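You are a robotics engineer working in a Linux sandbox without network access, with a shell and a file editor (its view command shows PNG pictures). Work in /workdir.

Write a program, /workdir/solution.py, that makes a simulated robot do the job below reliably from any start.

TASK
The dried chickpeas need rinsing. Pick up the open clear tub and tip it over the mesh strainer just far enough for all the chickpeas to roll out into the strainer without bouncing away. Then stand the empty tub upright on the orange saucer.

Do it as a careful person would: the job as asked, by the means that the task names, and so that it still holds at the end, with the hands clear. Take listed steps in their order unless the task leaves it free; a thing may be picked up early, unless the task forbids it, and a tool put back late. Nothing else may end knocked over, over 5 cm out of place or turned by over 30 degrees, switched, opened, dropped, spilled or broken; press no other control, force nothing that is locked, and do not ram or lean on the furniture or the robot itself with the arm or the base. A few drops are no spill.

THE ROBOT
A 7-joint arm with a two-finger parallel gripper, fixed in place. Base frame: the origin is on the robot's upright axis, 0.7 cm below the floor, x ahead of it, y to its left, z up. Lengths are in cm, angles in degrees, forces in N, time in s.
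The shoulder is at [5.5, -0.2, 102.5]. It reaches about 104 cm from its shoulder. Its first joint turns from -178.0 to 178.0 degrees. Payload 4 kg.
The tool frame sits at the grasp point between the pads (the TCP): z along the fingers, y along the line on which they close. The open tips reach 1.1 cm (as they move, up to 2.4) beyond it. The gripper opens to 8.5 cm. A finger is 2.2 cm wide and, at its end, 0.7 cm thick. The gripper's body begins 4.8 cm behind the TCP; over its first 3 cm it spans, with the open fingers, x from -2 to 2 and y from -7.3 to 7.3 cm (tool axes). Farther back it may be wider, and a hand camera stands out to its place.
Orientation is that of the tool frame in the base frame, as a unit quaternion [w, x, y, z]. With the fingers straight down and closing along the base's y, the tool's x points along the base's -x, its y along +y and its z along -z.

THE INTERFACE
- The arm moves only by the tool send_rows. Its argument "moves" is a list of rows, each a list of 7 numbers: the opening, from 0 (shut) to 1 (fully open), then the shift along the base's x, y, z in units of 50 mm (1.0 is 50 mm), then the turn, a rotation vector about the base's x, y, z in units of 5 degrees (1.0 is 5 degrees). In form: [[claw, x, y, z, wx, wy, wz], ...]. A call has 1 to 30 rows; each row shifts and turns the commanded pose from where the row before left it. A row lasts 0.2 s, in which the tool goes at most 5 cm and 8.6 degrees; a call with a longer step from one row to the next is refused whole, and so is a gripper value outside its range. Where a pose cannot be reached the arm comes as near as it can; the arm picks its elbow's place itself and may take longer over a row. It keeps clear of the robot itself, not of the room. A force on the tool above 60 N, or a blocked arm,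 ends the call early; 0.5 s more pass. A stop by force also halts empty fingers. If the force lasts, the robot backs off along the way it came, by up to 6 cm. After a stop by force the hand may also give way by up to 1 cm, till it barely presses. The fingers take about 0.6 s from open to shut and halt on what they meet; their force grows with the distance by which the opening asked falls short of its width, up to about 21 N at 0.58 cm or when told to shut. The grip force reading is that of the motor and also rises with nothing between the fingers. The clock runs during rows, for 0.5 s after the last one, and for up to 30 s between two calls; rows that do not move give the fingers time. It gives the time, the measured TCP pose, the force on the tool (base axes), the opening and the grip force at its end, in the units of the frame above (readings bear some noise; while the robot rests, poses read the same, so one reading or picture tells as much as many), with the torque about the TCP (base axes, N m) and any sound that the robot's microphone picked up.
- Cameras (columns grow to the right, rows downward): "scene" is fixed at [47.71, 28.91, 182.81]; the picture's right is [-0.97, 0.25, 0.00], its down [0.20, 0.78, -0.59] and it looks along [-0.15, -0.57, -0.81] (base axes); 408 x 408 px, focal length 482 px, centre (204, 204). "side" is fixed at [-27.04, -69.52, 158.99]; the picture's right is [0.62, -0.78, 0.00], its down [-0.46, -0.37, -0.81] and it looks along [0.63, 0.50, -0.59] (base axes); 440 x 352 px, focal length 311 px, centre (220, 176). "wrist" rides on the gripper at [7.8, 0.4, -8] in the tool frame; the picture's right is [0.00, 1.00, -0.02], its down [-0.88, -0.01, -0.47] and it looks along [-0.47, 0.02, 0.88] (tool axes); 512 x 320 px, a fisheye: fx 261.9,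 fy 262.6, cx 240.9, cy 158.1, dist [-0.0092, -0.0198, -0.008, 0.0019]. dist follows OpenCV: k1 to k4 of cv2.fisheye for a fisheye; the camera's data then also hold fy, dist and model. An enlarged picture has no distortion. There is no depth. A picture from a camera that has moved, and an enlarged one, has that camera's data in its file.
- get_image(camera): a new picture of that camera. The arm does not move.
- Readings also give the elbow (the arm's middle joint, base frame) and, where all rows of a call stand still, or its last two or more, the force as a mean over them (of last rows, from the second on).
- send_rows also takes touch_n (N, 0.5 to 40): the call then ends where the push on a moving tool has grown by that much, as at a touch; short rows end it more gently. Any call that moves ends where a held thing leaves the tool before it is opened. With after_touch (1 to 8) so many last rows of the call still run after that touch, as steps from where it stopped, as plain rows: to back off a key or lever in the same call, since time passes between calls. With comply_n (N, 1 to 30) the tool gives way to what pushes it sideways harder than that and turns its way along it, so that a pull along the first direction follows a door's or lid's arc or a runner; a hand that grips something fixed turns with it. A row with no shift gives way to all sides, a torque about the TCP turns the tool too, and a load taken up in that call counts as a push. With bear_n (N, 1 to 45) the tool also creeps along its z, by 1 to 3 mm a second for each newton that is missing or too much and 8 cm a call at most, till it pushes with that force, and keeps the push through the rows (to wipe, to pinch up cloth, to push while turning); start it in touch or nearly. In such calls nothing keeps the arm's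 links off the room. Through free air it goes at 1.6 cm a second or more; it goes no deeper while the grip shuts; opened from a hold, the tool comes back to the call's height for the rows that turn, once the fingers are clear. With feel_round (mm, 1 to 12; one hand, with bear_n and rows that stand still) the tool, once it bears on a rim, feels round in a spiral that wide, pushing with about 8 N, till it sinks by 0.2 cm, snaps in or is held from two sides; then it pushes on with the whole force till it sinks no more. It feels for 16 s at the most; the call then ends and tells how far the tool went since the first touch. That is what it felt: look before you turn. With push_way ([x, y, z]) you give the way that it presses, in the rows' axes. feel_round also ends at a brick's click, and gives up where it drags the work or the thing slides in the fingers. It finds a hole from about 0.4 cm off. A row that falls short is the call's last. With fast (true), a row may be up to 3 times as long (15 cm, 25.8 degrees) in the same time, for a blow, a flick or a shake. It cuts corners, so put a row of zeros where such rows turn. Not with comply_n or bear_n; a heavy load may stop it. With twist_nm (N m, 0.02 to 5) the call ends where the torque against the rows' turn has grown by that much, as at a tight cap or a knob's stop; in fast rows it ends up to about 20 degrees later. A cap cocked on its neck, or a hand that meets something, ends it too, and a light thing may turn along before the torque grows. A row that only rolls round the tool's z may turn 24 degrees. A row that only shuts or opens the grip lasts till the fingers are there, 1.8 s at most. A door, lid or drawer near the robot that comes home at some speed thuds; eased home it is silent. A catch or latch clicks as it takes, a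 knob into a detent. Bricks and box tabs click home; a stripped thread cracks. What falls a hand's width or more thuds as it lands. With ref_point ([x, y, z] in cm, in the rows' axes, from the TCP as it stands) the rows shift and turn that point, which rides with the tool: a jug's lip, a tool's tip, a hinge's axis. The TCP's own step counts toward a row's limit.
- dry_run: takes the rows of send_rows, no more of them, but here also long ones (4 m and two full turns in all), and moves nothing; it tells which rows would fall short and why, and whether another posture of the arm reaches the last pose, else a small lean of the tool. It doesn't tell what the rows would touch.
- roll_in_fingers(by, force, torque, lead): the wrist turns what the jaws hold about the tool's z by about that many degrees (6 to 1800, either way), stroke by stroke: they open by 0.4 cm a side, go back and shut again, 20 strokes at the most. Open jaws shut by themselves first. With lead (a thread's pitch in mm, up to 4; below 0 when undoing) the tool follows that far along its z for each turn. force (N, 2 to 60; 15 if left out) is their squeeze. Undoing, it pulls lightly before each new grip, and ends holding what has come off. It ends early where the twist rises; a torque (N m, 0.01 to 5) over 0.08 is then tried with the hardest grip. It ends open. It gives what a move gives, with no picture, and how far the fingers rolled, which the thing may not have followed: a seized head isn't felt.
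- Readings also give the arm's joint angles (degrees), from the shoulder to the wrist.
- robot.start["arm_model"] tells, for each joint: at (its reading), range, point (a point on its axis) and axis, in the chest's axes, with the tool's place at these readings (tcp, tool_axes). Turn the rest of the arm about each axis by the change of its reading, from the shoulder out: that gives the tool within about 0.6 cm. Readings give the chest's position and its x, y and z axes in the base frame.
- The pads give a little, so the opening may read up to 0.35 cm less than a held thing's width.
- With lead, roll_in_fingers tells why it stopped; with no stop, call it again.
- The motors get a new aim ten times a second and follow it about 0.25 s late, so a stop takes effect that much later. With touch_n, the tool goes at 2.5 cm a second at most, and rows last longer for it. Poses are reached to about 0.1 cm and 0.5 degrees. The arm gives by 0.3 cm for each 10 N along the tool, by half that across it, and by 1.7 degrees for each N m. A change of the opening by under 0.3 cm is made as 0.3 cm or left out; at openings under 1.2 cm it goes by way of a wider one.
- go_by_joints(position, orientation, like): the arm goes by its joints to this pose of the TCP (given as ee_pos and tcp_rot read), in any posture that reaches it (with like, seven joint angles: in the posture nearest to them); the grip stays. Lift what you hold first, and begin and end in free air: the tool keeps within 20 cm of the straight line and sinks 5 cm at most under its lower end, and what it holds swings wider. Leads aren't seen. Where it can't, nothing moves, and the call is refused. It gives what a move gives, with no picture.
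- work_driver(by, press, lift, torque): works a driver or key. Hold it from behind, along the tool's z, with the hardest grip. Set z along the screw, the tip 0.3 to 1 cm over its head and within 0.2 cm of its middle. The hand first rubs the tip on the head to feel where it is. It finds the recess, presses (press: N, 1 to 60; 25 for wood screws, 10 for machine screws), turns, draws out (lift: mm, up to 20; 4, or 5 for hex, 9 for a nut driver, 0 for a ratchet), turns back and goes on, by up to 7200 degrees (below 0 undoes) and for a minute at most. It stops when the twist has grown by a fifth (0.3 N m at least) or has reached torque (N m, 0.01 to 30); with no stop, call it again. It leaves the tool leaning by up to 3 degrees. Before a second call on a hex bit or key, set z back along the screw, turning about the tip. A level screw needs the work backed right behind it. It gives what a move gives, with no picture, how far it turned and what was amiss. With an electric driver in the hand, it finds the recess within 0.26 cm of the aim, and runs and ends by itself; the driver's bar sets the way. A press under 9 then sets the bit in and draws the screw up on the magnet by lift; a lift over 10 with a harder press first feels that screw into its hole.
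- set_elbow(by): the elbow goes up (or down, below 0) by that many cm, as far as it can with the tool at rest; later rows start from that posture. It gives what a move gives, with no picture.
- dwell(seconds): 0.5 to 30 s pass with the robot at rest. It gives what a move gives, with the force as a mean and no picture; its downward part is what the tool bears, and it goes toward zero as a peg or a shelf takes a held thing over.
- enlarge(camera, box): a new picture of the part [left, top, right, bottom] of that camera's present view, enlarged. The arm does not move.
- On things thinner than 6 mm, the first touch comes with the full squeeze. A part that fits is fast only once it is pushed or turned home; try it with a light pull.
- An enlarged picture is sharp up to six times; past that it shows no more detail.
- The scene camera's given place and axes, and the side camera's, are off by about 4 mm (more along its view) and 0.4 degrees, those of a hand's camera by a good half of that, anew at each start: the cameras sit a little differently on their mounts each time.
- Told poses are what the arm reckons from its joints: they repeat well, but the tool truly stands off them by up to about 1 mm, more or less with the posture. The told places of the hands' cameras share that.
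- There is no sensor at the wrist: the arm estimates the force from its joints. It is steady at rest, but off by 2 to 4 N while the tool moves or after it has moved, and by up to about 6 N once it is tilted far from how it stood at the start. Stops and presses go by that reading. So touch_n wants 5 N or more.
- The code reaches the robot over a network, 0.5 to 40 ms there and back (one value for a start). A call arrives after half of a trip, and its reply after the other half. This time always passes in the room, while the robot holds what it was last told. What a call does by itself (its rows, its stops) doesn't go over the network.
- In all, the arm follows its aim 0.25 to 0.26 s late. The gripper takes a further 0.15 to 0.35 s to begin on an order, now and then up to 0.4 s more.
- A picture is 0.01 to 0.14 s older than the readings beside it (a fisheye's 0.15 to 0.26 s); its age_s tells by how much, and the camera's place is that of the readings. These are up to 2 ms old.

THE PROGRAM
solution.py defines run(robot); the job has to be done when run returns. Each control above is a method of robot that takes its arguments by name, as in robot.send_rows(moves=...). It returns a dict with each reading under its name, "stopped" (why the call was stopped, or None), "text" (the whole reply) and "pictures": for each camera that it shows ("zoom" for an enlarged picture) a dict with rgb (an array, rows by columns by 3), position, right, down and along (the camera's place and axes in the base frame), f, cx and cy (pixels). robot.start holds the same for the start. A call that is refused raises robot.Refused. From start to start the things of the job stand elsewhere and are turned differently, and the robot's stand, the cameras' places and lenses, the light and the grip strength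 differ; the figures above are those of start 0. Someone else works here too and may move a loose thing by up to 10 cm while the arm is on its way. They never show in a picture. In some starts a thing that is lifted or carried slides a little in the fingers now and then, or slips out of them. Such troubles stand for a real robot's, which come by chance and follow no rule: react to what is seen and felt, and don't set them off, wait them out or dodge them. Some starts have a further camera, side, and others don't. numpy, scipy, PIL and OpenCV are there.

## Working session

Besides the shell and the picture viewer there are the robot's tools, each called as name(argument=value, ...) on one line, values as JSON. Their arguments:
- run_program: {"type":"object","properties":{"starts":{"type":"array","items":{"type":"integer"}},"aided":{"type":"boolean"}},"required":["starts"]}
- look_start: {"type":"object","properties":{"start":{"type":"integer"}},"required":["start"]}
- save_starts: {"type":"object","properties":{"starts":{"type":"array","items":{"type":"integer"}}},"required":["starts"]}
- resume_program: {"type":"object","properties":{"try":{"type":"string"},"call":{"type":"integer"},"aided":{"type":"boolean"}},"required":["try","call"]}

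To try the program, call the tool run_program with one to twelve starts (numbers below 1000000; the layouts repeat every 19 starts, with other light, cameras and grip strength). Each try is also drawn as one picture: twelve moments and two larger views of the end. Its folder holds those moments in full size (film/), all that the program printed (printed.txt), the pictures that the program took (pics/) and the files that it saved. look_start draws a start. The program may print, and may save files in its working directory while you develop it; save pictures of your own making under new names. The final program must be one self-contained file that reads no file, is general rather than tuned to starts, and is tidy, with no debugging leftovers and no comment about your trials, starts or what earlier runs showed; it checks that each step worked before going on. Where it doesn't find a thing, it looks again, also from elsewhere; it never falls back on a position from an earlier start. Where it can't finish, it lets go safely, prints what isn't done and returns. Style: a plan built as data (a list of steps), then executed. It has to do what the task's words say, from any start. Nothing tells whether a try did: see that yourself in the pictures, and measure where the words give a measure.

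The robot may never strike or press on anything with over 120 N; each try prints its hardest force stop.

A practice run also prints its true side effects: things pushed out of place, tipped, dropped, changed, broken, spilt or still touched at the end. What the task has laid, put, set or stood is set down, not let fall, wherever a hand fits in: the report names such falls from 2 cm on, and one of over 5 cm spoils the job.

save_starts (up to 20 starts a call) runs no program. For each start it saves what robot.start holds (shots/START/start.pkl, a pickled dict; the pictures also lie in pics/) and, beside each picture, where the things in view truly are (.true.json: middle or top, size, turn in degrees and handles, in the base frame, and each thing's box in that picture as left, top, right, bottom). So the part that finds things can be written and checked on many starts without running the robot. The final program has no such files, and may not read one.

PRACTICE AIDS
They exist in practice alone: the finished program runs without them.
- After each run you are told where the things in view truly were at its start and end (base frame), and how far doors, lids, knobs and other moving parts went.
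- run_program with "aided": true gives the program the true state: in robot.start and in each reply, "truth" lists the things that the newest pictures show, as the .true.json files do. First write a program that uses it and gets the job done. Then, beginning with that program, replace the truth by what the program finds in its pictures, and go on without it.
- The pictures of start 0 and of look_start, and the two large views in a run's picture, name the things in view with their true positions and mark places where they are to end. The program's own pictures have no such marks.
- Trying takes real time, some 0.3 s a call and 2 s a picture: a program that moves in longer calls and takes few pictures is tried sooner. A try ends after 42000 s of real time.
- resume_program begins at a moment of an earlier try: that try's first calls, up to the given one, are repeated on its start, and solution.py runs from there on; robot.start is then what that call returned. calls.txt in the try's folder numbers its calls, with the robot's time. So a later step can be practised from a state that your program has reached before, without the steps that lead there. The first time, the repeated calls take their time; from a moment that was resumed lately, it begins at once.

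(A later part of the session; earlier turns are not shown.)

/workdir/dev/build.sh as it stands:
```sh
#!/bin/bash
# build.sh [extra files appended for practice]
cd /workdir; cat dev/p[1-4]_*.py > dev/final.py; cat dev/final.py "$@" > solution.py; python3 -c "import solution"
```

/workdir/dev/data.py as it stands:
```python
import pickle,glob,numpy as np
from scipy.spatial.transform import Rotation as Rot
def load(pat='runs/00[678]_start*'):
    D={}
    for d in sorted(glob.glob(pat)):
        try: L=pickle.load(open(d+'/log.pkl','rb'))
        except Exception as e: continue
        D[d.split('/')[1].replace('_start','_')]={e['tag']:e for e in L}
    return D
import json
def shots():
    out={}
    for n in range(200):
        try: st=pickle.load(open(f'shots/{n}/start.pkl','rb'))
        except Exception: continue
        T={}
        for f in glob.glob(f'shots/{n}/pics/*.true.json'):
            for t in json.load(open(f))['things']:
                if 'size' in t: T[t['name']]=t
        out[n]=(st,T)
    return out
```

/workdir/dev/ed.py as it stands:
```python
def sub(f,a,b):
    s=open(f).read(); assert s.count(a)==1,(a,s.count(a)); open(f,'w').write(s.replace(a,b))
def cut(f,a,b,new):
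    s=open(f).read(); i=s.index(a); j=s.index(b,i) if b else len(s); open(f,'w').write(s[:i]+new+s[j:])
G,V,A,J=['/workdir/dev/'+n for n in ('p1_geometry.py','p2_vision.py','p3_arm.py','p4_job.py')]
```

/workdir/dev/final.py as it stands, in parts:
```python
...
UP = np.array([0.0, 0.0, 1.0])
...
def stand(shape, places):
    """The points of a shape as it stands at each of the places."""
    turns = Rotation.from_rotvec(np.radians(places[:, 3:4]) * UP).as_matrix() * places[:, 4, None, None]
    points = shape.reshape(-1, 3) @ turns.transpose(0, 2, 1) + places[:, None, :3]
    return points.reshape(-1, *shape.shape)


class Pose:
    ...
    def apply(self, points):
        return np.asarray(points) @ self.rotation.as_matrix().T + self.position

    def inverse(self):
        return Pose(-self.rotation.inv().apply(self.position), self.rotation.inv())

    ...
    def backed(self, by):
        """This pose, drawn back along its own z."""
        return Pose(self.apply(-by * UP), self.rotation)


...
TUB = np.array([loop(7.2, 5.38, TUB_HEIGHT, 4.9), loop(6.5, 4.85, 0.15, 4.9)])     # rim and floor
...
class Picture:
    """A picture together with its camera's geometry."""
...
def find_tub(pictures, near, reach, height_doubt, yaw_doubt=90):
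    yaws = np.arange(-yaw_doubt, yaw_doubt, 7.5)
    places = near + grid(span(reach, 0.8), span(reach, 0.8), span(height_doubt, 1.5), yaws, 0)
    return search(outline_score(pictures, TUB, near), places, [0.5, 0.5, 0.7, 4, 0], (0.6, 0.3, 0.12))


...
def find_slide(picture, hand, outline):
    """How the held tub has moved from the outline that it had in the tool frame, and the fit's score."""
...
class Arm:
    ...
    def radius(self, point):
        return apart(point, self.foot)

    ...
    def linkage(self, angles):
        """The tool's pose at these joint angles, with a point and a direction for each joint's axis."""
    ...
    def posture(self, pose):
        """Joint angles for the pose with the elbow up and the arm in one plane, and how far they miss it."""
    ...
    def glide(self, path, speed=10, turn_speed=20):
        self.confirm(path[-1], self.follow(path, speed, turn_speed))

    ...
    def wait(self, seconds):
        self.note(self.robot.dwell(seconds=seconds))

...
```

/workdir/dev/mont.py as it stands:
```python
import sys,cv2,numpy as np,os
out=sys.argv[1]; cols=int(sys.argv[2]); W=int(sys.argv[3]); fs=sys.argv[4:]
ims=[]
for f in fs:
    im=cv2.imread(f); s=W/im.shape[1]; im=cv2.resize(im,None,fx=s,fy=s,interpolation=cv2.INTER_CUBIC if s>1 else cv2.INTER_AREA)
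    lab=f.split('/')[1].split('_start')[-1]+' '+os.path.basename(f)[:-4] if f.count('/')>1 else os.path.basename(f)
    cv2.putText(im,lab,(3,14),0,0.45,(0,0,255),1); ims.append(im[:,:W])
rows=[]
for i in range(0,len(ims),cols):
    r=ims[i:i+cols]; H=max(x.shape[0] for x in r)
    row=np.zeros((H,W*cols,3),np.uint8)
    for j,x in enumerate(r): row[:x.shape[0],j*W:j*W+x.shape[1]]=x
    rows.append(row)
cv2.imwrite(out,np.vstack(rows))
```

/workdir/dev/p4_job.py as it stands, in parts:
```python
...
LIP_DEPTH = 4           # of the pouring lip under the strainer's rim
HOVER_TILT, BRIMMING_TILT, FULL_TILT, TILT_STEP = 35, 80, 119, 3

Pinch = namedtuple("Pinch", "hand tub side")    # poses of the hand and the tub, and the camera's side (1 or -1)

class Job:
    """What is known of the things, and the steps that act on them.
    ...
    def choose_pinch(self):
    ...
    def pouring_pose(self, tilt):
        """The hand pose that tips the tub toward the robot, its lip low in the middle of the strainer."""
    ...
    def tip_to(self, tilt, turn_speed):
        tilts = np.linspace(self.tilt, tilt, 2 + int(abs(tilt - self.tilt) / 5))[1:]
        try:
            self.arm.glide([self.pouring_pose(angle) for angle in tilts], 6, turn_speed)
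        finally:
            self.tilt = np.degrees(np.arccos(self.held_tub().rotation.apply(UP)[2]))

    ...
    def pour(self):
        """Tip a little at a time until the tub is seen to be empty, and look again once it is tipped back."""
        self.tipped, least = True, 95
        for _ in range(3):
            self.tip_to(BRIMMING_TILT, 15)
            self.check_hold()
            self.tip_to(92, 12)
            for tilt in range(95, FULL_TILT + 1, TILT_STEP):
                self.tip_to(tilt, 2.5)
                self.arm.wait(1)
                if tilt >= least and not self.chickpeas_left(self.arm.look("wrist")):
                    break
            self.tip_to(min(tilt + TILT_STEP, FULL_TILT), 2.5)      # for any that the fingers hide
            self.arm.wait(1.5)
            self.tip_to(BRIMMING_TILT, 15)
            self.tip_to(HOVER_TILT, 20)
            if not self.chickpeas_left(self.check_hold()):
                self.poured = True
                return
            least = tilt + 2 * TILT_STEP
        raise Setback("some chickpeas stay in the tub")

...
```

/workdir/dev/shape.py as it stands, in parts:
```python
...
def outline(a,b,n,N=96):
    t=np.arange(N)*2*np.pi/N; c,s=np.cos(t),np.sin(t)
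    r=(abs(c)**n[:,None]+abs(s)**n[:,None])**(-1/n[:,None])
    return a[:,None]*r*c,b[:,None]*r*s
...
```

View /workdir/dev/m.png

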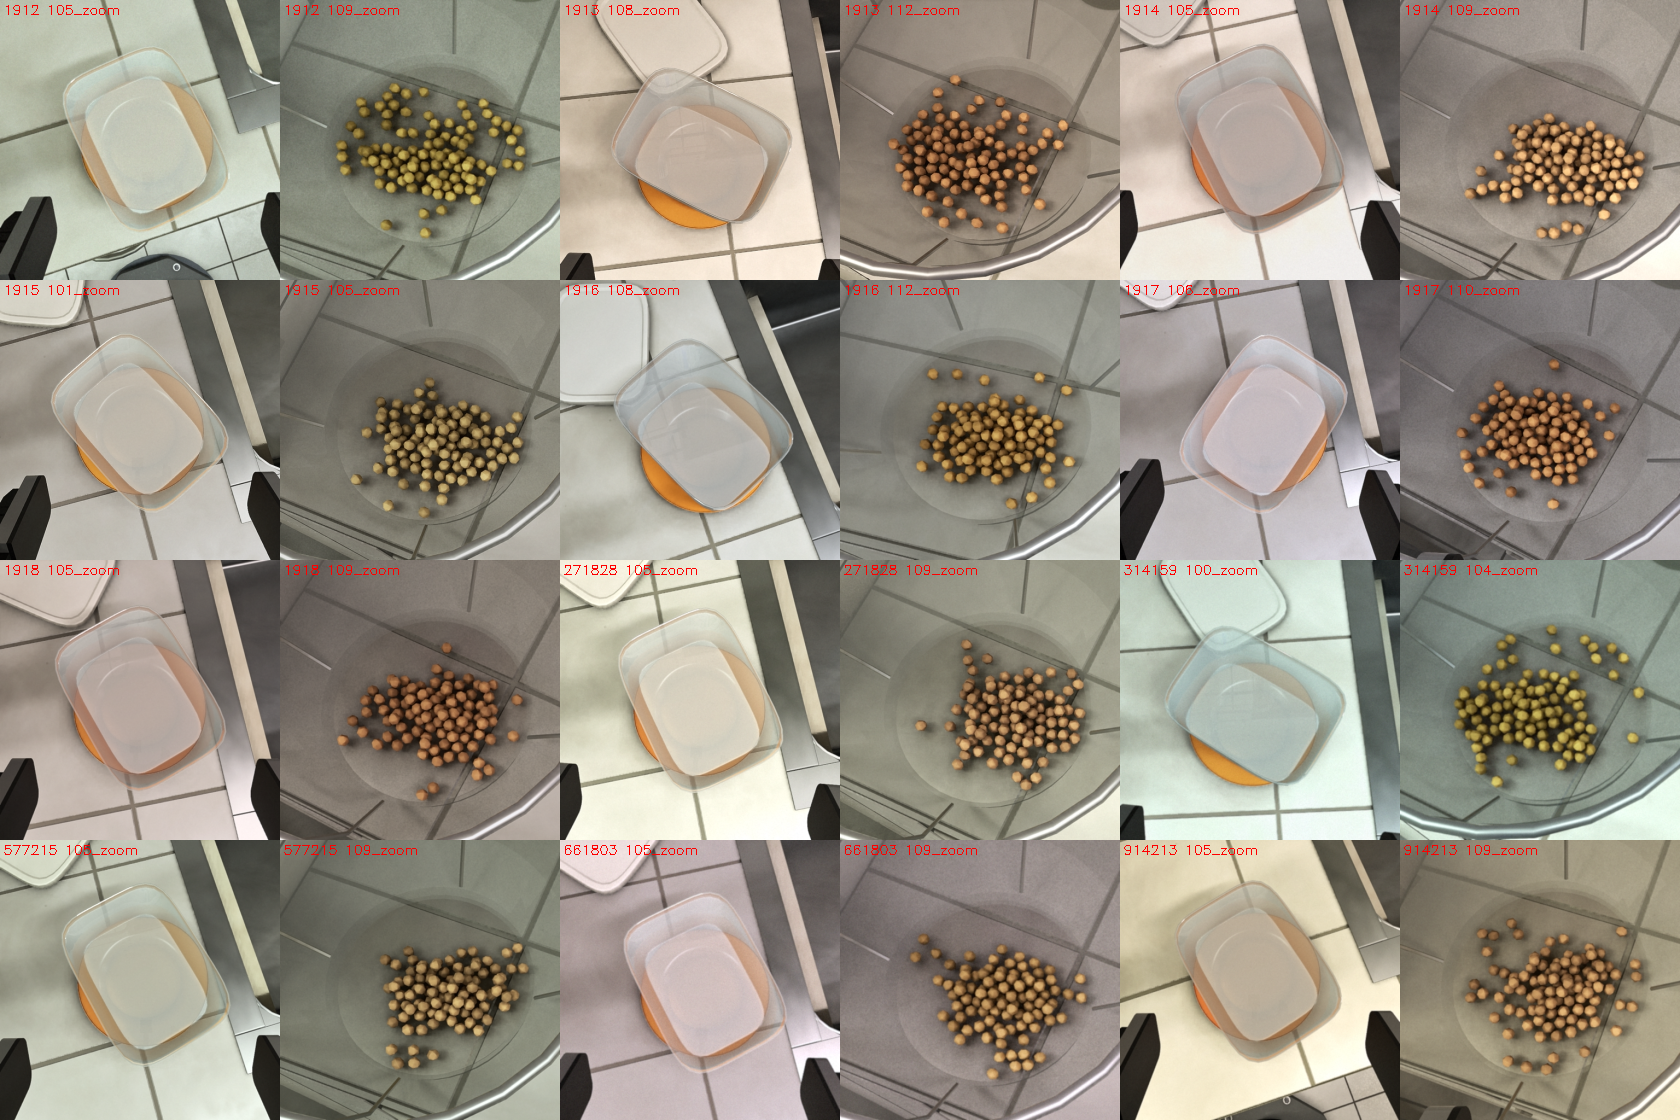

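View /workdir/dev/m2.png

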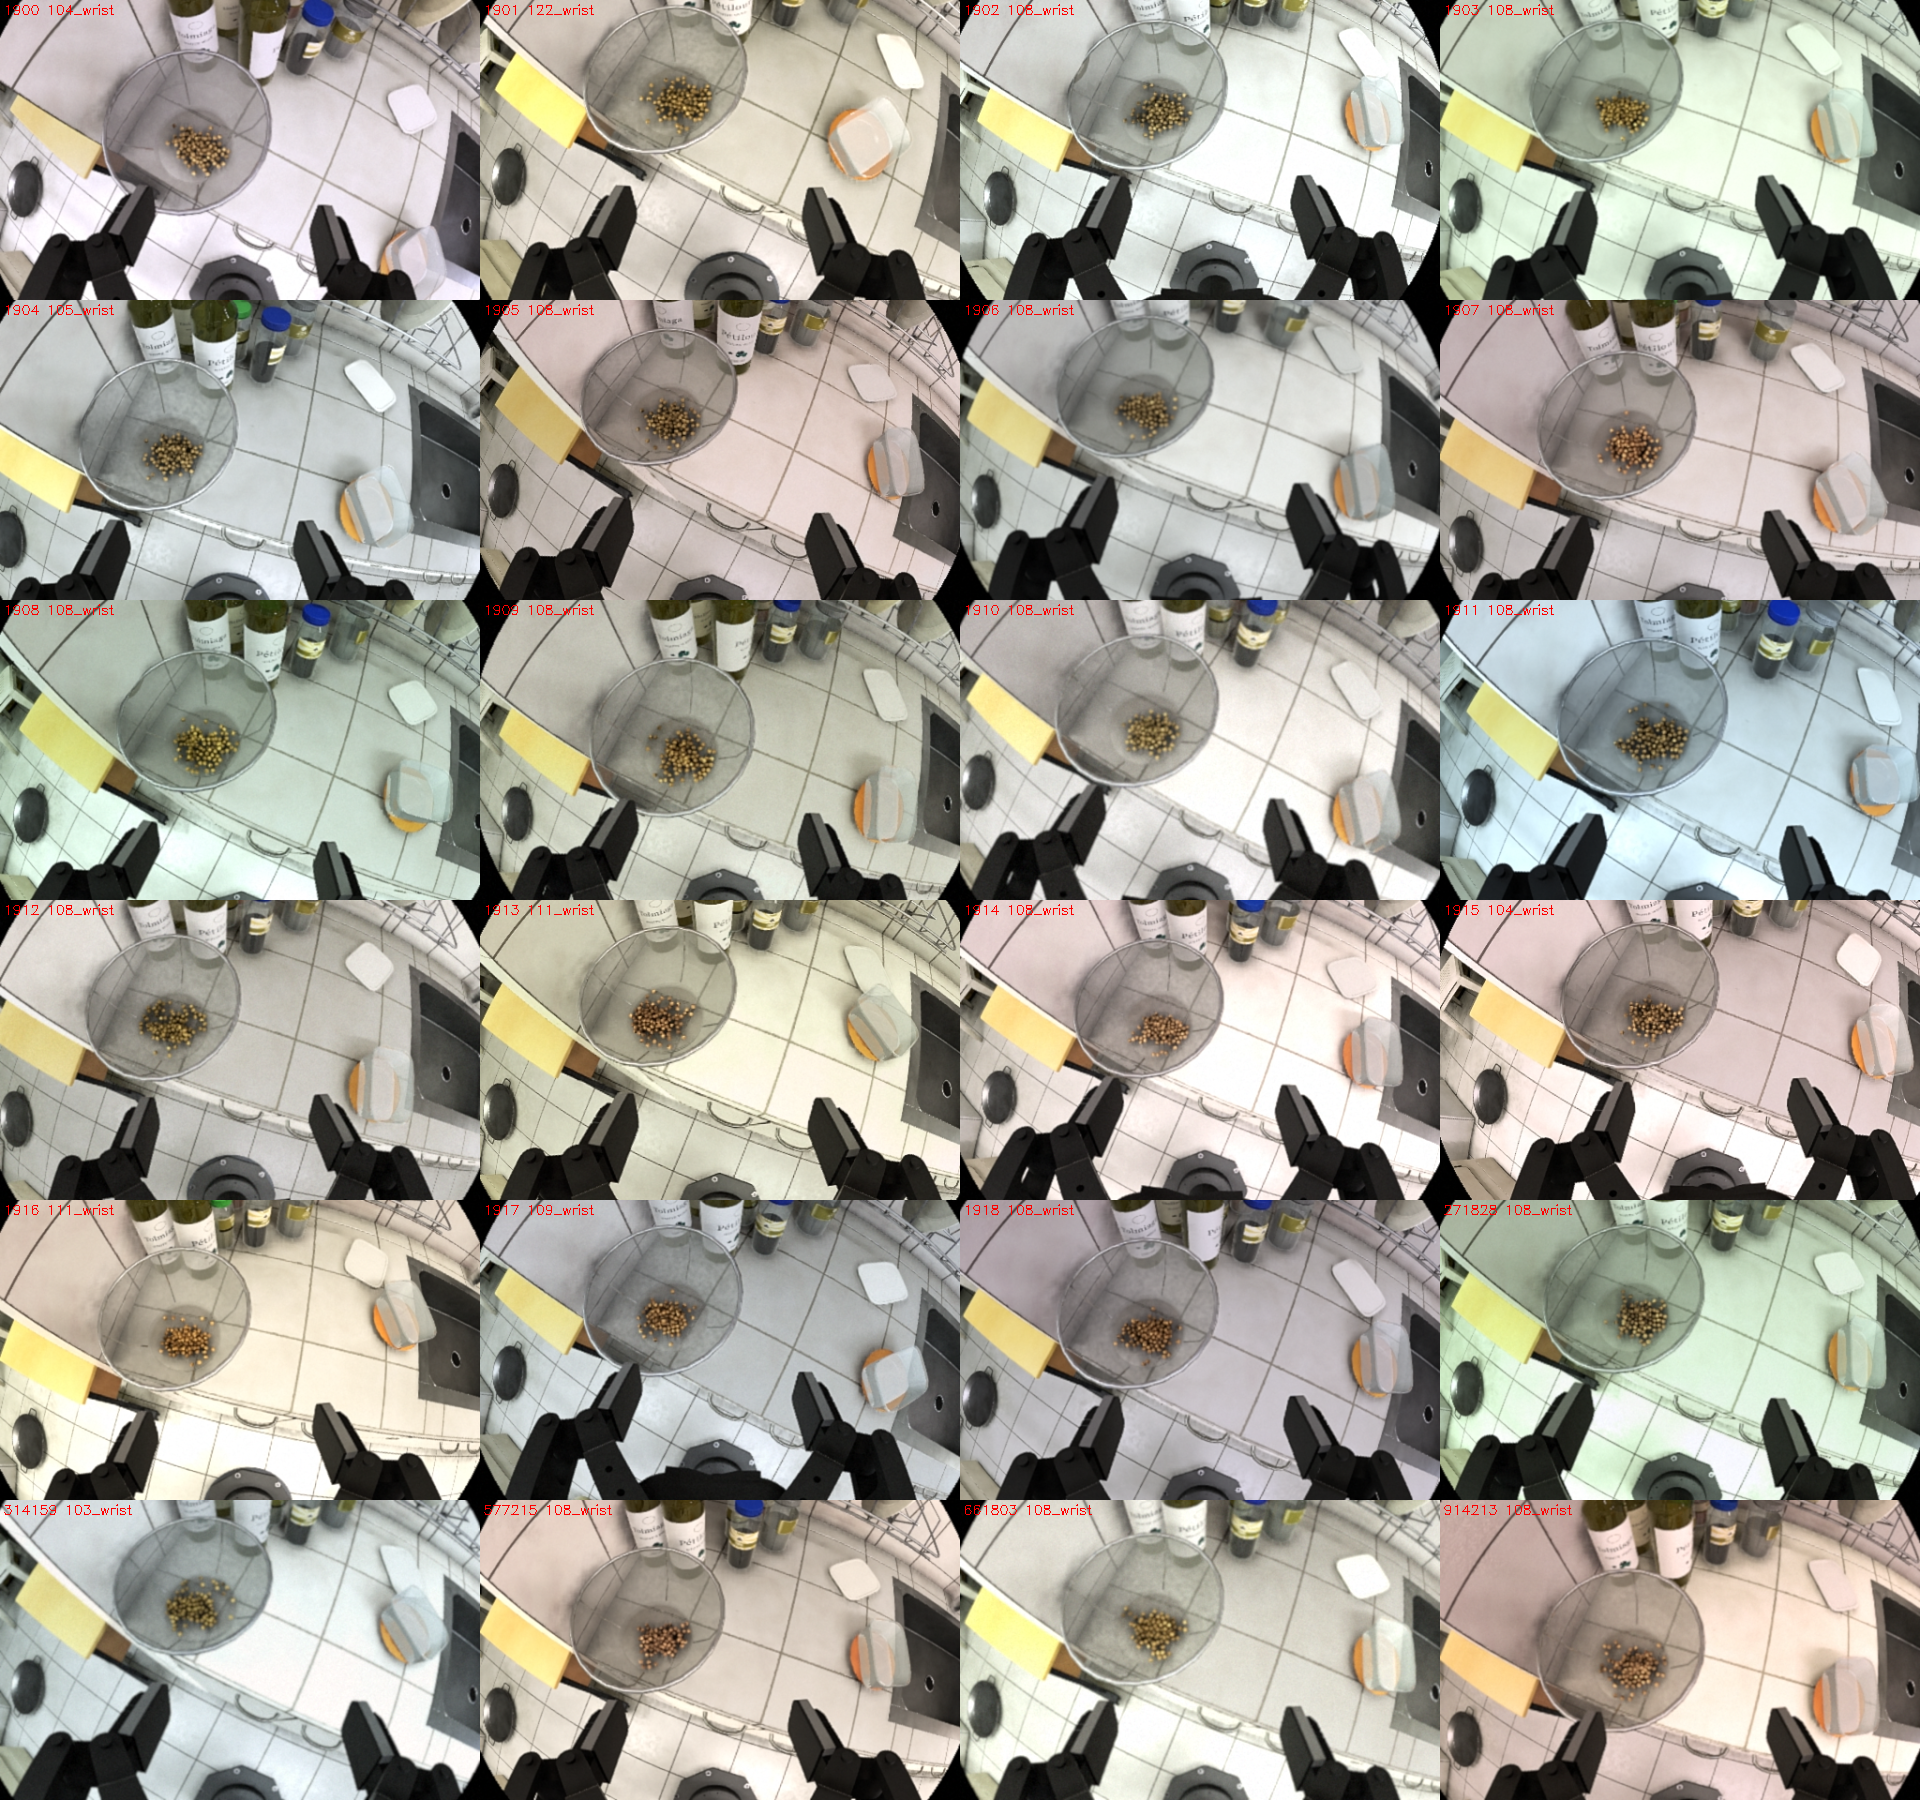

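```bash
cd /workdir && cat > dev/ev12.py <<'E'
import sys,glob,json,numpy as np,cv2
sys.path.insert(0,'/workdir/dev')
from final import *
from multiprocessing import Pool
M=Rotation.from_matrix(np.array([[0,1,-.02],[-.88,-.01,-.47],[-.47,.02,.88]]).T)
def load(f):
    d=json.load(open(f[:-4]+'.json')); d['rgb']=cv2.imread(f)[:,:,::-1]; p=Picture(d)
    return p, Pose(p.eye,Rotation.from_matrix(p.axes.T))*Pose([7.8,.4,-8],M).inverse()
def one(d):
    fs=sorted(glob.glob(d+'/pics/*wrist.png')); P=[load(f) for f in fs]
    pic,hand=P[4]
    near=np.r_[hand.position[:2],hand.position[2]-4.05,0,1]
    tub,s=find_tub([P[3][0],P[2][0]],near,8,0)
    out=hand.inverse().apply(stand(TUB,tub[None])[0]); up=hand.rotation.inv().apply(UP)
    r=[];mx=0
    for p,h in P[5:-3]:
        sl,v=find_slide(p,h,out); t=np.degrees(np.arccos(h.rotation.apply(up)[2])); mx=max(mx,t)
        r.append('%.1f'%np.linalg.norm(sl.apply(1.5*UP)-1.5*UP) if v>.36 else '?')
    return '%s fit %.2f lastlook tilt %.0f slides %s'%(d.split('start')[1],s,mx,' '.join(r))
if __name__=='__main__':
    with Pool(2) as p:
        for o in p.map(one,sys.argv[1:]): print(o)
E
python3 dev/ev12.py runs/018_start* runs/019_start*; cmp solution.py runs/019_start1912/solution.py && echo same
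```

```text
1900 fit 0.60 lastlook tilt 105 slides 0.1 0.1 0.2 0.2 0.4 0.2 0.4 0.5 0.2 0.2 0.2
1901 fit 0.59 lastlook tilt 117 slides 0.4 0.8 1.0 0.8 0.9 0.8 0.8 0.8 0.8 0.8 0.7 0.8 1.2 1.8 2.1
1902 fit 0.57 lastlook tilt 106 slides 0.2 0.2 0.2 0.3 0.3 0.2 0.3 0.4 0.3 0.2 0.2 0.2
1903 fit 0.64 lastlook tilt 107 slides 0.1 0.8 1.3 1.3 0.8 1.0 1.3 1.2 1.2 1.3 1.3 1.3
1904 fit 0.61 lastlook tilt 105 slides 0.3 0.3 0.5 0.3 1.3 1.4 0.4 0.4 0.3 0.3 0.4
1905 fit 0.64 lastlook tilt 106 slides 0.4 0.4 0.3 0.4 0.5 0.5 0.4 0.5 0.5 0.5 0.4 0.4
1906 fit 0.65 lastlook tilt 106 slides 0.2 0.2 0.1 0.2 0.3 0.4 0.5 0.4 0.4 0.1 0.2 0.3
1907 fit 0.67 lastlook tilt 108 slides 0.4 0.4 0.6 0.4 0.5 0.4 0.4 0.3 0.4 0.6 0.7 0.6
1908 fit 0.60 lastlook tilt 108 slides 1.0 0.6 1.1 0.6 0.5 0.5 0.5 0.5 0.3 0.4 0.8 0.7
1909 fit 0.53 lastlook tilt 108 slides 0.3 0.3 0.4 0.3 0.4 0.5 0.4 0.4 0.3 0.4 0.3 0.4
1910 fit 0.57 lastlook tilt 108 slides 0.6 0.5 1.0 1.1 1.0 1.1 1.0 0.6 0.8 1.0 1.0 1.7
1911 fit 0.65 lastlook tilt 108 slides 0.3 0.4 1.1 0.5 0.3 0.3 0.3 0.3 0.3 0.4 1.1 1.1
1912 fit 0.53 lastlook tilt 108 slides 0.4 0.6 1.6 1.2 1.3 1.3 1.3 1.2 1.3 1.7 1.6 1.7
1913 fit 0.58 lastlook tilt 108 slides 0.6 0.7 0.2 0.2 0.5 0.3 0.3 0.3 0.7 0.4 0.7 0.6
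1914 fit 0.60 lastlook tilt 108 slides 0.1 0.1 0.2 0.2 0.2 0.2 0.2 0.3 0.3 0.1 0.1 0.1
1915 fit 0.54 lastlook tilt 103 slides 0.1 0.1 0.1 0.1 0.1 0.1 0.2 0.1 0.1 0.9 0.9
1916 fit 0.56 lastlook tilt 107 slides 0.5 0.9 1.6 1.5 1.4 1.6 1.4 1.9 1.7 2.0 2.0 2.0
1917 fit 0.55 lastlook tilt 106 slides 0.5 0.9 0.7 0.5 0.8 0.5 0.5 0.7 0.7 0.8 0.7 0.8
1918 fit 0.58 lastlook tilt 106 slides 0.6 1.4 1.2 0.9 0.9 0.8 0.9 0.9 0.9 0.6 1.2 1.2
271828 fit 0.55 lastlook tilt 107 slides 0.4 0.9 0.9 1.1 1.5 1.4 1.6 1.4 1.2 1.9 2.0 2.0
314159 fit 0.56 lastlook tilt 105 slides 0.5 0.4 1.2 0.4 0.5 0.5 0.5 0.9 0.8 1.4 1.4
577215 fit 0.55 lastlook tilt 108 slides 0.8 0.8 0.4 0.6 0.7 0.7 0.7 0.7 0.7 0.6 0.6 0.6
661803 fit 0.51 lastlook tilt 107 slides 0.5 0.7 0.6 1.5 1.5 1.5 1.5 1.5 1.4 2.0 3.2 3.5
914213 fit 0.65 lastlook tilt 107 slides 0.4 0.3 0.1 0.2 0.1 0.1 0.5 0.1 0.1 0.1 0.4 0.9
same
```

```bash
cd /workdir && python3 dev/mont.py dev/m.png 3 600 $(ls runs/018_start1901/pics/*wrist.png | sed -n 10,18p)
```

```text
(no output)
```

View /workdir/dev/m.png

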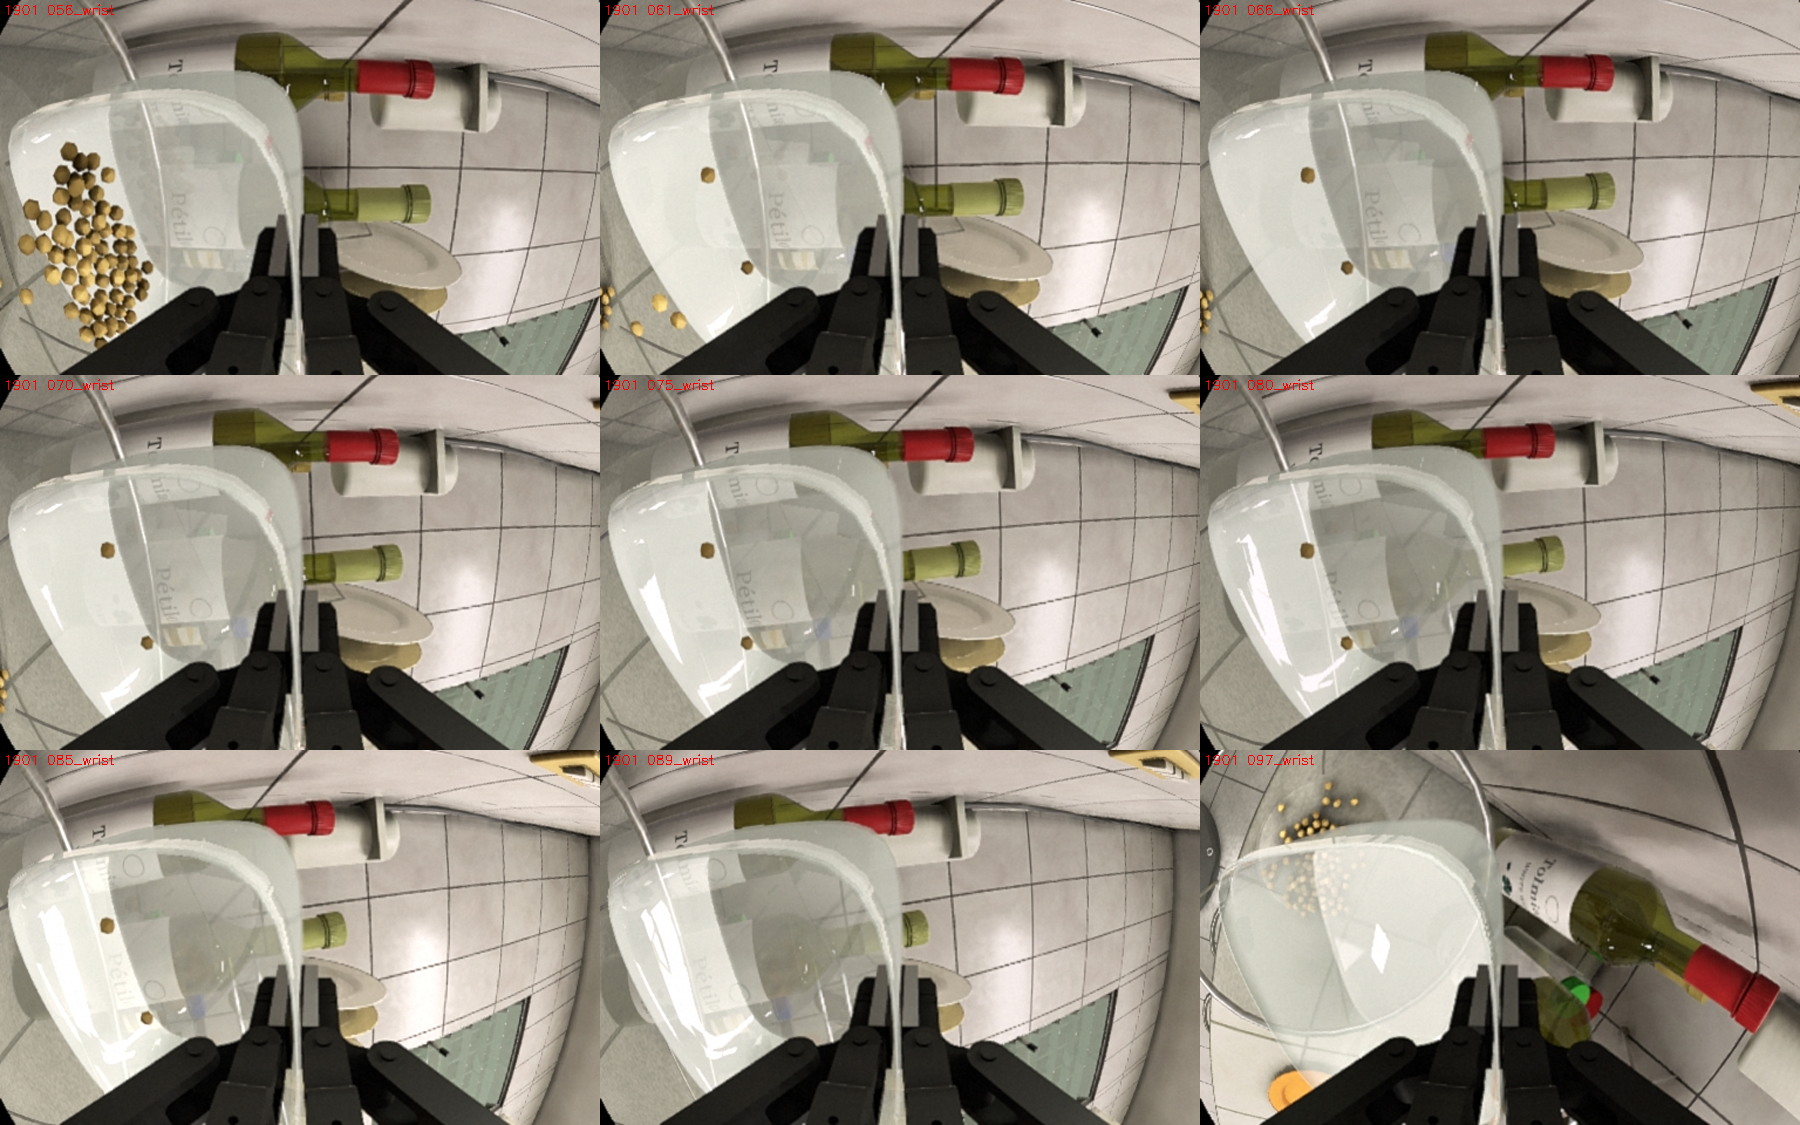

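```bash
cd /workdir && cat dev/offline.py; grep -h -o "peas False tilt 1[01][0-9]" runs/*/log.txt | sort | uniq -c; grep -h -o "peas True tilt 1[01][0-9]" runs/*/log.txt | sort | uniq -c
```

```text
import sys,time,types; sys.path.insert(0,'dev')
from data import shots; from final import *
np.set_printoptions(precision=1,suppress=True,linewidth=220)
def pl(t,y=0): return np.r_[t['centre'][:2],t['foot_top_z'][0],t['yaw']*y,1.]
def fk(a,q):
    ch=Pose(np.zeros(3),Rotation.identity())
    for p,ax,t in zip(a.model_points,a.model_axes,np.radians(q-a.model_angles)):
        R=Rotation.from_rotvec(ax*t); ch=ch*Pose(p-R.apply(p),R)
    return ch*a.model_tool
for n,(st,T) in list(shots().items())[:19]:
    j=Job(types.SimpleNamespace(start=st)); a=j.arm
    j.tub,j.strainer,j.saucer=pl(T['food tub'],1),pl(T['mesh strainer']),pl(T['saucer']); t0=time.time()
    p=j.pinch=j.choose_pinch(); j.outline=p.tub.inverse().apply(stand(TUB,j.tub[None])[0]); j.hold=p.hand.inverse()*p.tub
    out=lambda tub:wrap(azimuth_of(tub.rotation.apply([1,0,0]))-a.bearing(tub.position))
    seat=min([j.seat(yawed(z)) for z in range(0,360,15)],key=lambda s:j.awkwardness(j.hand_for(s),p.side,j.saucer))
    body=np.vstack([HAND,j.hold.apply(j.outline.reshape(-1,3))])
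    def sweep(poses):
        P=np.vstack([h.apply(body) for h in poses]); d=P-j.strainer[:3]
        return np.array([gap_to_strainer(P,j.strainer),max((d@heading(z)).max() for z in (39,55)),apart(P[P[:,2]<122].T,j.strainer[:3]+19*heading(-60)).min(),a.radius(P.T).max()])
    def sw(A,B):
        (q0,e0),(q1,e1)=a.posture(A),a.posture(B); assert max(e0,e1)<.1,(n,q0,q1); return sweep([fk(a,q0+(q1-q0)*k) for k in np.linspace(0,1,15)])
    H=j.pouring_pose(35); lip=lambda t:(j.pouring_pose(t)*j.hold).apply(j.outline[0][j.outline[0][:,0].argmin()])-j.strainer[:3]
    print(n,'side',p.side,'long' if j.outline[0][:,0].max()<6 else 'short','out %d cost %.1f'%(out(p.tub),j.awkwardness(p.hand,p.side,j.tub)),'| seat %d %.1f'%(out(seat),j.awkwardness(j.hand_for(seat),p.side,j.saucer)),
      'gap/wall/bottle/r',sw(j.hand_for(j.way_up(p.tub)[-1]),H),sweep([j.pouring_pose(t) for t in range(35,120,5)]),sw(H,j.hand_for(j.way_up(seat)[-1])),'lip',lip(100),'j4',min(round(a.posture(j.hand_for(w))[0][3]) for w in j.way_up(p.tub)+j.way_up(seat)))
      1 peas False tilt 101
     17 peas False tilt 104
      1 peas False tilt 106
     22 peas False tilt 107
     40 peas True tilt 101
     23 peas True tilt 104
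```

```bash
cd /workdir && cat > dev/off2.py <<'E'
import sys,time,types; sys.path.insert(0,'dev')
from data import shots; from final import *
np.set_printoptions(precision=1,suppress=True,linewidth=220)
def pl(t,y=0): return np.r_[t['centre'][:2],t['foot_top_z'][0],t['yaw']*y,1.]
for n,(st,T) in list(shots().items())[:19]:
    j=Job(types.SimpleNamespace(start=st)); a=j.arm
    j.tub,j.strainer,j.saucer=pl(T['food tub'],1),pl(T['mesh strainer']),pl(T['saucer'])
    p=j.pinch=j.choose_pinch(); j.outline=p.tub.inverse().apply(stand(TUB,j.tub[None])[0]); j.hold=p.hand.inverse()*p.tub
    s='%2s r%.0f '%(n,a.radius(j.strainer))
    for t in (107,119,128):
        h=j.pouring_pose(t); q,e=a.posture(h); _,pts,_=a.linkage(q)
        lip=(h*j.hold).apply(j.outline[0][j.outline[0][:,0].argmin()])-j.strainer[:3]
        s+='| q2,4,6 %4.0f %4.0f %4.0f e%.1f lip %.1f,%.1f w r%.0f z%.0f '%(q[1],q[3],q[5],e,np.hypot(*lip[:2]),lip[2],a.radius(pts[5]),pts[5][2]-j.strainer[2])
    print(s)
print(a.limits)
E
python3 dev/off2.py
```

```text
 0 r54 | q2,4,6   40  137   99 e0.0 lip 1.8,8.2 w r29 z16 | q2,4,6   49  137  117 e0.0 lip 2.2,10.7 w r28 z12 | q2,4,6   55  136  117 e8.4 lip 2.5,13.0 w r28 z9 
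 1 r62 | q2,4,6   45  126   95 e0.0 lip 1.7,11.5 w r35 z16 | q2,4,6   51  125  110 e0.0 lip 2.2,14.8 w r35 z12 | q2,4,6   55  123  117 e3.2 lip 2.2,17.4 w r36 z10 
 2 r59 | q2,4,6   41  132   96 e0.0 lip 1.8,8.2 w r31 z16 | q2,4,6   49  133  114 e0.0 lip 2.2,10.7 w r31 z12 | q2,4,6   55  132  117 e7.3 lip 2.5,13.0 w r31 z9 
 3 r62 | q2,4,6   43  128   93 e0.0 lip 1.8,8.2 w r34 z16 | q2,4,6   50  128  112 e0.0 lip 2.2,10.7 w r33 z12 | q2,4,6   55  126  117 e4.9 lip 2.5,13.0 w r34 z9 
 4 r58 | q2,4,6   43  134   99 e0.0 lip 1.8,8.2 w r30 z16 | q2,4,6   51  134  117 e0.1 lip 2.2,10.7 w r30 z12 | q2,4,6   57  133  117 e9.5 lip 2.5,13.0 w r30 z9 
 5 r63 | q2,4,6   42  125   90 e0.0 lip 1.8,8.2 w r35 z16 | q2,4,6   49  125  108 e0.0 lip 2.2,10.7 w r35 z12 | q2,4,6   54  124  117 e2.3 lip 2.5,13.0 w r35 z9 
 6 r62 | q2,4,6   42  128   93 e0.0 lip 1.8,8.2 w r34 z16 | q2,4,6   50  128  111 e0.0 lip 2.2,10.7 w r33 z12 | q2,4,6   55  126  117 e4.6 lip 2.5,13.0 w r34 z9 
 7 r61 | q2,4,6   41  130   94 e0.0 lip 1.8,8.2 w r33 z16 | q2,4,6   49  130  112 e0.0 lip 2.2,10.7 w r32 z12 | q2,4,6   55  129  117 e5.7 lip 2.5,13.0 w r32 z9 
 8 r62 | q2,4,6   42  126   93 e0.0 lip 1.7,11.5 w r34 z16 | q2,4,6   48  126  108 e0.0 lip 2.2,14.8 w r35 z12 | q2,4,6   52  124  117 e1.7 lip 2.2,17.4 w r35 z10 
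 9 r56 | q2,4,6   41  136   99 e0.0 lip 1.8,8.2 w r29 z16 | q2,4,6   50  136  117 e0.0 lip 2.2,10.7 w r29 z12 | q2,4,6   56  135  117 e9.0 lip 2.5,13.0 w r29 z9 
10 r58 | q2,4,6   41  133   97 e0.0 lip 1.8,8.2 w r31 z16 | q2,4,6   49  134  115 e0.0 lip 2.2,10.7 w r30 z12 | q2,4,6   55  133  117 e8.1 lip 2.5,13.0 w r30 z9 
11 r60 | q2,4,6   43  130   96 e0.0 lip 1.7,11.5 w r33 z16 | q2,4,6   49  129  112 e0.0 lip 2.2,14.8 w r33 z12 | q2,4,6   53  127  117 e4.8 lip 2.2,17.4 w r33 z10 
12 r60 | q2,4,6   44  127   95 e46.7 lip 1.7,11.5 w r34 z16 | q2,4,6   51  125  113 e48.7 lip 2.2,14.8 w r35 z11 | q2,4,6   62  128  117 e49.1 lip 2.2,17.4 w r32 z5 
13 r63 | q2,4,6   44  121   90 e44.9 lip 1.7,11.5 w r37 z16 | q2,4,6   50  120  106 e46.4 lip 2.2,14.8 w r38 z12 | q2,4,6   56  119  117 e47.0 lip 2.2,17.4 w r38 z8 
14 r60 | q2,4,6   40  132   95 e0.0 lip 1.8,8.2 w r32 z16 | q2,4,6   48  132  113 e0.0 lip 2.2,10.7 w r31 z12 | q2,4,6   54  131  117 e6.6 lip 2.5,13.0 w r31 z9 
15 r60 | q2,4,6   41  131   95 e0.0 lip 1.8,8.2 w r32 z16 | q2,4,6   49  131  113 e0.0 lip 2.2,10.7 w r32 z12 | q2,4,6   55  130  117 e6.3 lip 2.5,13.0 w r32 z9 
16 r61 | q2,4,6   43  130   95 e0.0 lip 1.8,8.2 w r33 z16 | q2,4,6   51  130  114 e0.0 lip 2.2,10.7 w r32 z12 | q2,4,6   56  128  117 e6.6 lip 2.5,13.0 w r32 z9 
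17 r57 | q2,4,6   41  131   96 e47.1 lip 1.8,8.2 w r32 z16 | q2,4,6   55  135  117 e51.6 lip 2.2,10.7 w r29 z9 | q2,4,6   63  145  117 e56.5 lip 2.5,13.0 w r23 z7 
18 r60 | q2,4,6   41  132   95 e0.0 lip 1.8,8.2 w r32 z16 | q2,4,6   49  132  113 e0.0 lip 2.2,10.7 w r31 z12 | q2,4,6   54  131  117 e6.6 lip 2.5,13.0 w r31 z9 
[[-175. -126. -175.    2. -175. -117. -175.]
 [ 175.  126.  175.  145.  175.  117.  175.]]
```

```bash
cd /workdir && for d in runs/*/log.txt; do n=$(echo $d | sed 's/.*start//; s/\/.*//'); l=$((n%19)); echo "$l $d $(grep -A1 'peas False tilt 1' $d | tail -1 | cut -c1-110)"; done | sort -n | awk '$1==12||$1==13||$1==17||$1==0||$1==4||$1==9||$1==1'; grep -n -E "send_rows" runs/019_start1912/calls.txt | head -3
```

```text
0 runs/010_start0/log.txt 
0 runs/012_start0/log.txt   83.9     send [55.66, -16.55, 108.63] [5, 42, -6, 137, -53, -104, 94] [1.9, 1.1, -3.1] 0.4   
0 runs/013_start19/log.txt  170.5     send [55.88, -17.22, 109.04] [-2, 41, -12, 138, -49, -105, 96] [-0.4, -3.1, 2.3] 0.39   
0 runs/014_start3002/log.txt   88.5     send [55.67, -17.27, 109.01] [0, 42, -11, 137, -51, -106, 96] [2.1, -1.9, -0.3] 0.4   
0 runs/015_start38/log.txt   88.1     send [55.84, -16.65, 109.58] [6, 42, -3, 138, -51, -105, 92] [0.4, -5.5, 0.4] 0.4   
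0 runs/017_start38/log.txt   88.8     send [56.06, -16.83, 109.38] [6, 44, -2, 137, -51, -106, 90] [-1.0, -6.9, 0.7] 0.4   
1 runs/012_start1/log.txt   84.0     send [66.08, -4.18, 107.73] [27, 48, 16, 126, -44, -92, 86] [1.6, -0.1, -0.9] 0.31   
1 runs/013_start20/log.txt  128.6     send [66.58, -2.19, 107.63] [40, 51, 32, 127, -45, -82, -103] [-0.2, -0.8, -0.5] 0.4   
1 runs/015_start39/log.txt   84.8     send [66.78, -4.63, 108.67] [10, 47, -4, 126, -34, -102, 97] [1.9, -4.4, -1.1] 0.32   
1 runs/017_start58/log.txt  213.9     send [66.78, -5.18, 108.1] [9, 48, -4, 126, -35, -104, 96] [3.3, -1.7, -0.6] 0.29   
4 runs/008_start4/log.txt 
4 runs/012_start4/log.txt   82.6     send [57.9, -22.28, 107.59] [-12, 47, -10, 135, -36, -109, 95] [0.1, -1.0, 0.0] 0.39   
4 runs/013_start23/log.txt  174.0     send [58.23, -22.33, 108.02] [-13, 46, -11, 135, -35, -108, 96] [-1.6, 2.8, -0.6] 0.4   
9 runs/008_start9/log.txt 
9 runs/014_start104/log.txt   83.4     send [57.59, -15.36, 108.71] [-3, 42, -15, 137, -46, -106, 98] [6.9, 0.3, 2.3] 0.41   
12 runs/008_start12/log.txt 
12 runs/012_start12/log.txt   92.4     send [65.48, -9.63, 108.52] [29, 46, 27, 128, -42, -84, -99] [0.3, 1.4, -4.1] 0.27   
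12 runs/014_start1000/log.txt   97.0     send [65.53, -9.67, 107.95] [16, 44, 12, 129, -37, -91, -92] [0.2, -0.6, -0.5] 0.3   
13 runs/008_start13/log.txt 
13 runs/012_start13/log.txt   98.2     send [68.75, -10.22, 109.09] [21, 47, 18, 121, -41, -87, -90] [-4.8, 2.1, 1.5] 0.27   
13 runs/014_start4003/log.txt   95.0     send [68.72, -10.56, 109.01] [16, 45, 15, 123, -35, -87, -91] [-0.1, -0.6, -3.0] 0.28   
17 runs/012_start17/log.txt   84.6     send [62.07, -8.82, 108.87] [33, 46, 28, 133, -47, -86, -100] [1.5, 2.1, 1.5] 0.4   
17 runs/015_start55/log.txt   77.1     send [61.06, -8.0, 110.36] [52, 49, 52, 136, -44, -69, -110] [2.9, 0.2, -0.4] 0.4   
17 runs/017_start74/log.txt   80.8     send [61.11, -8.59, 110.55] [46, 44, 42, 134, -49, -73, -100] [-3.7, -5.7, 0.0] 0.41   
18:18 32.1 s send_rows
21:21 35.6 s send_rows
22:22 36.3 s send_rows
```

```bash
cd /workdir && sed -n 40,82p runs/018_start1901/calls.txt | tr '\n' ';'; cat > solution.py <<'E'
import numpy as np
from scipy.spatial.transform import Rotation
def run(robot):
    w,x,y,z=robot.start['tcp_rot']; Z=Rotation.from_quat([x,y,z,w]).apply([0,0,1.])
    robot.get_image(camera='wrist')
    for amp in (0.3,0.6,1.0):
        rows=[[0,*(s*amp*Z/5).tolist(),0,0,0] for s in (-1,1)*3]
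        r=robot.send_rows(moves=rows); robot.dwell(seconds=1.5); robot.get_image(camera='wrist')
        print(amp,r['ee_pos'],r['stopped'],r['grip_width'],r['t'])
E
```

```text
40 60.9 s send_rows;41 61.9 s dwell;42 62.0 s get_image;43 65.2 s send_rows;44 67.1 s send_rows;45 68.6 s dwell;46 69.6 s dwell;47 69.6 s get_image;48 71.6 s send_rows;49 73.1 s dwell;50 74.1 s dwell;51 74.1 s get_image;52 75.8 s send_rows;53 77.3 s dwell;54 78.3 s dwell;55 78.3 s get_image;56 80.1 s send_rows;57 81.6 s dwell;58 82.6 s dwell;59 82.6 s get_image;60 84.5 s send_rows;61 86.0 s dwell;62 87.0 s dwell;63 87.1 s get_image;64 88.8 s send_rows;65 90.3 s dwell;66 91.3 s dwell;67 91.3 s get_image;68 93.0 s send_rows;69 94.5 s dwell;70 95.6 s dwell;71 95.6 s get_image;72 97.5 s send_rows;73 99.0 s dwell;74 100.0 s dwell;75 100.0 s get_image;76 102.0 s send_rows;77 104.0 s dwell;78 108.6 s send_rows;79 112.7 s send_rows;80 113.7 s dwell;81 113.7 s get_image;82 121.0 s go_by_joints;
```

resume_program(try="018_start1901", call=67)

```text
start 1901: the program ran to its end; ended at 102 s after 10 calls; force stops 0; side effects: tub tipped; tub is still touched; picture: runs/020_start1901/film.png
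truly, at the start (base frame, cm): food tub middle [54.9, -19.1, 88.4], turned -38.0 degrees; mesh strainer middle [67.7, -4.2, 91.4], turned -31.0 degrees; saucer middle [50.9, -36.8, 86.2], turned 127.0 degrees; bottom light switch middle [76.5, 4.2, 135.0], turned to 20.0 degrees (shut 0.0, open 20.0); middle light switch middle [76.5, 4.2, 137.4], turned to 20.0 degrees (shut 0.0, open 20.0); top light switch middle [76.5, 4.2, 139.8], turned to 20.0 degrees (shut 0.0, open 20.0)
truly, at the end (base frame, cm): food tub middle [69.7, -6.0, 103.9], turned 67.0 degrees; mesh strainer middle [67.7, -4.2, 91.4], turned -31.0 degrees; saucer middle [50.9, -36.8, 86.2], turned 127.0 degrees; wine bottle middle [80.4, -18.4, 102.0], turned -103.0 degrees; wine bottle middle [88.1, -10.4, 102.0], turned -90.0 degrees; bottom light switch middle [76.5, 4.2, 135.0], turned to 20.0 degrees (shut 0.0, open 20.0); middle light switch middle [76.5, 4.2, 137.4], turned to 20.0 degrees (shut 0.0, open 20.0); bay leaf jar middle [88.1, -23.4, 92.8], turned -73.0 degrees; wine bottle middle [95.2, -16.7, 98.8], turned -50.0 degrees; peppercorn jar middle [82.7, -31.3, 94.3], turned -65.0 degrees; top light switch middle [76.5, 4.2, 139.8], turned to 20.0 degrees (shut 0.0, open 20.0); melamine plate middle [84.7, -36.6, 118.6], turned -39.0 degrees; melamine plate middle [81.9, -39.8, 117.8], turned -38.0 degrees; melamine plate middle [76.0, -46.4, 117.1], turned -40.0 degrees
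truly, parts that move: bottom light switch turns from 0 (shut) to 20 (open) degrees: 20 at the start, 20 to 20 on the way, 20 at the end; middle light switch turns from 0 (shut) to 20 (open) degrees: 20 at the start, 20 to 20 on the way, 20 at the end; top light switch turns from 0 (shut) to 20 (open) degrees: 20 at the start, 20 to 20 on the way, 20 at the end
0.3 [67.28, -4.57, 108.22] None 0.31 93.0
0.6 [67.31, -4.5, 108.12] None 0.31 96.8
1.0 [67.28, -4.49, 108.15] None 0.31 100.5
```

```bash
cd /workdir && dev/build.sh; python3 dev/mont.py dev/m.png 4 450 $(ls runs/020_start1901/pics/*wrist.png | tail -4)
```

```text
(no output)
```

View /workdir/dev/m.png

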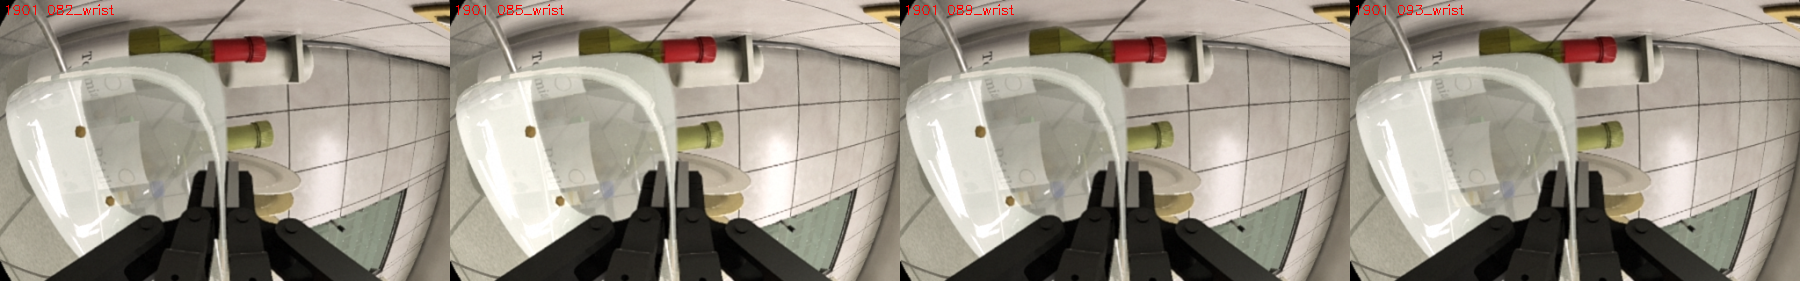

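```bash
cd /workdir && python3 - <<'E'
import sys; sys.path.insert(0,'dev')
from ed import *
sub(J,'''HOVER_TILT, BRIMMING_TILT, FULL_TILT, TILT_STEP = 35, 80, 119, 3
''','''HOVER_TILT, BRIMMING_TILT, FULL_TILT, TILT_STEP = 35, 80, 119, 3
JIGGLE_TILT = 113       # chickpeas that still sit on the wall at this tilt are set rolling by a gentle jiggle
''')
sub(J,'''                self.tip_to(tilt, 2.5)
                self.arm.wait(1)
''','''                self.tip_to(tilt, 2.5)
                if tilt >= JIGGLE_TILT:
                    self.arm.glide([self.arm.pose.backed(1), self.arm.pose] * 3)
                self.arm.wait(1)
''')
E
cat > dev/x5.py <<'E'

# ---- pretend that chickpeas are left up to the full tilt (practice only)
_cl = Job.chickpeas_left
Job.chickpeas_left = lambda job, p: _cl(job, p) or job.tilt > 90
E
dev/build.sh dev/p9_log.py dev/x5.py
```

```text
(no output)
```

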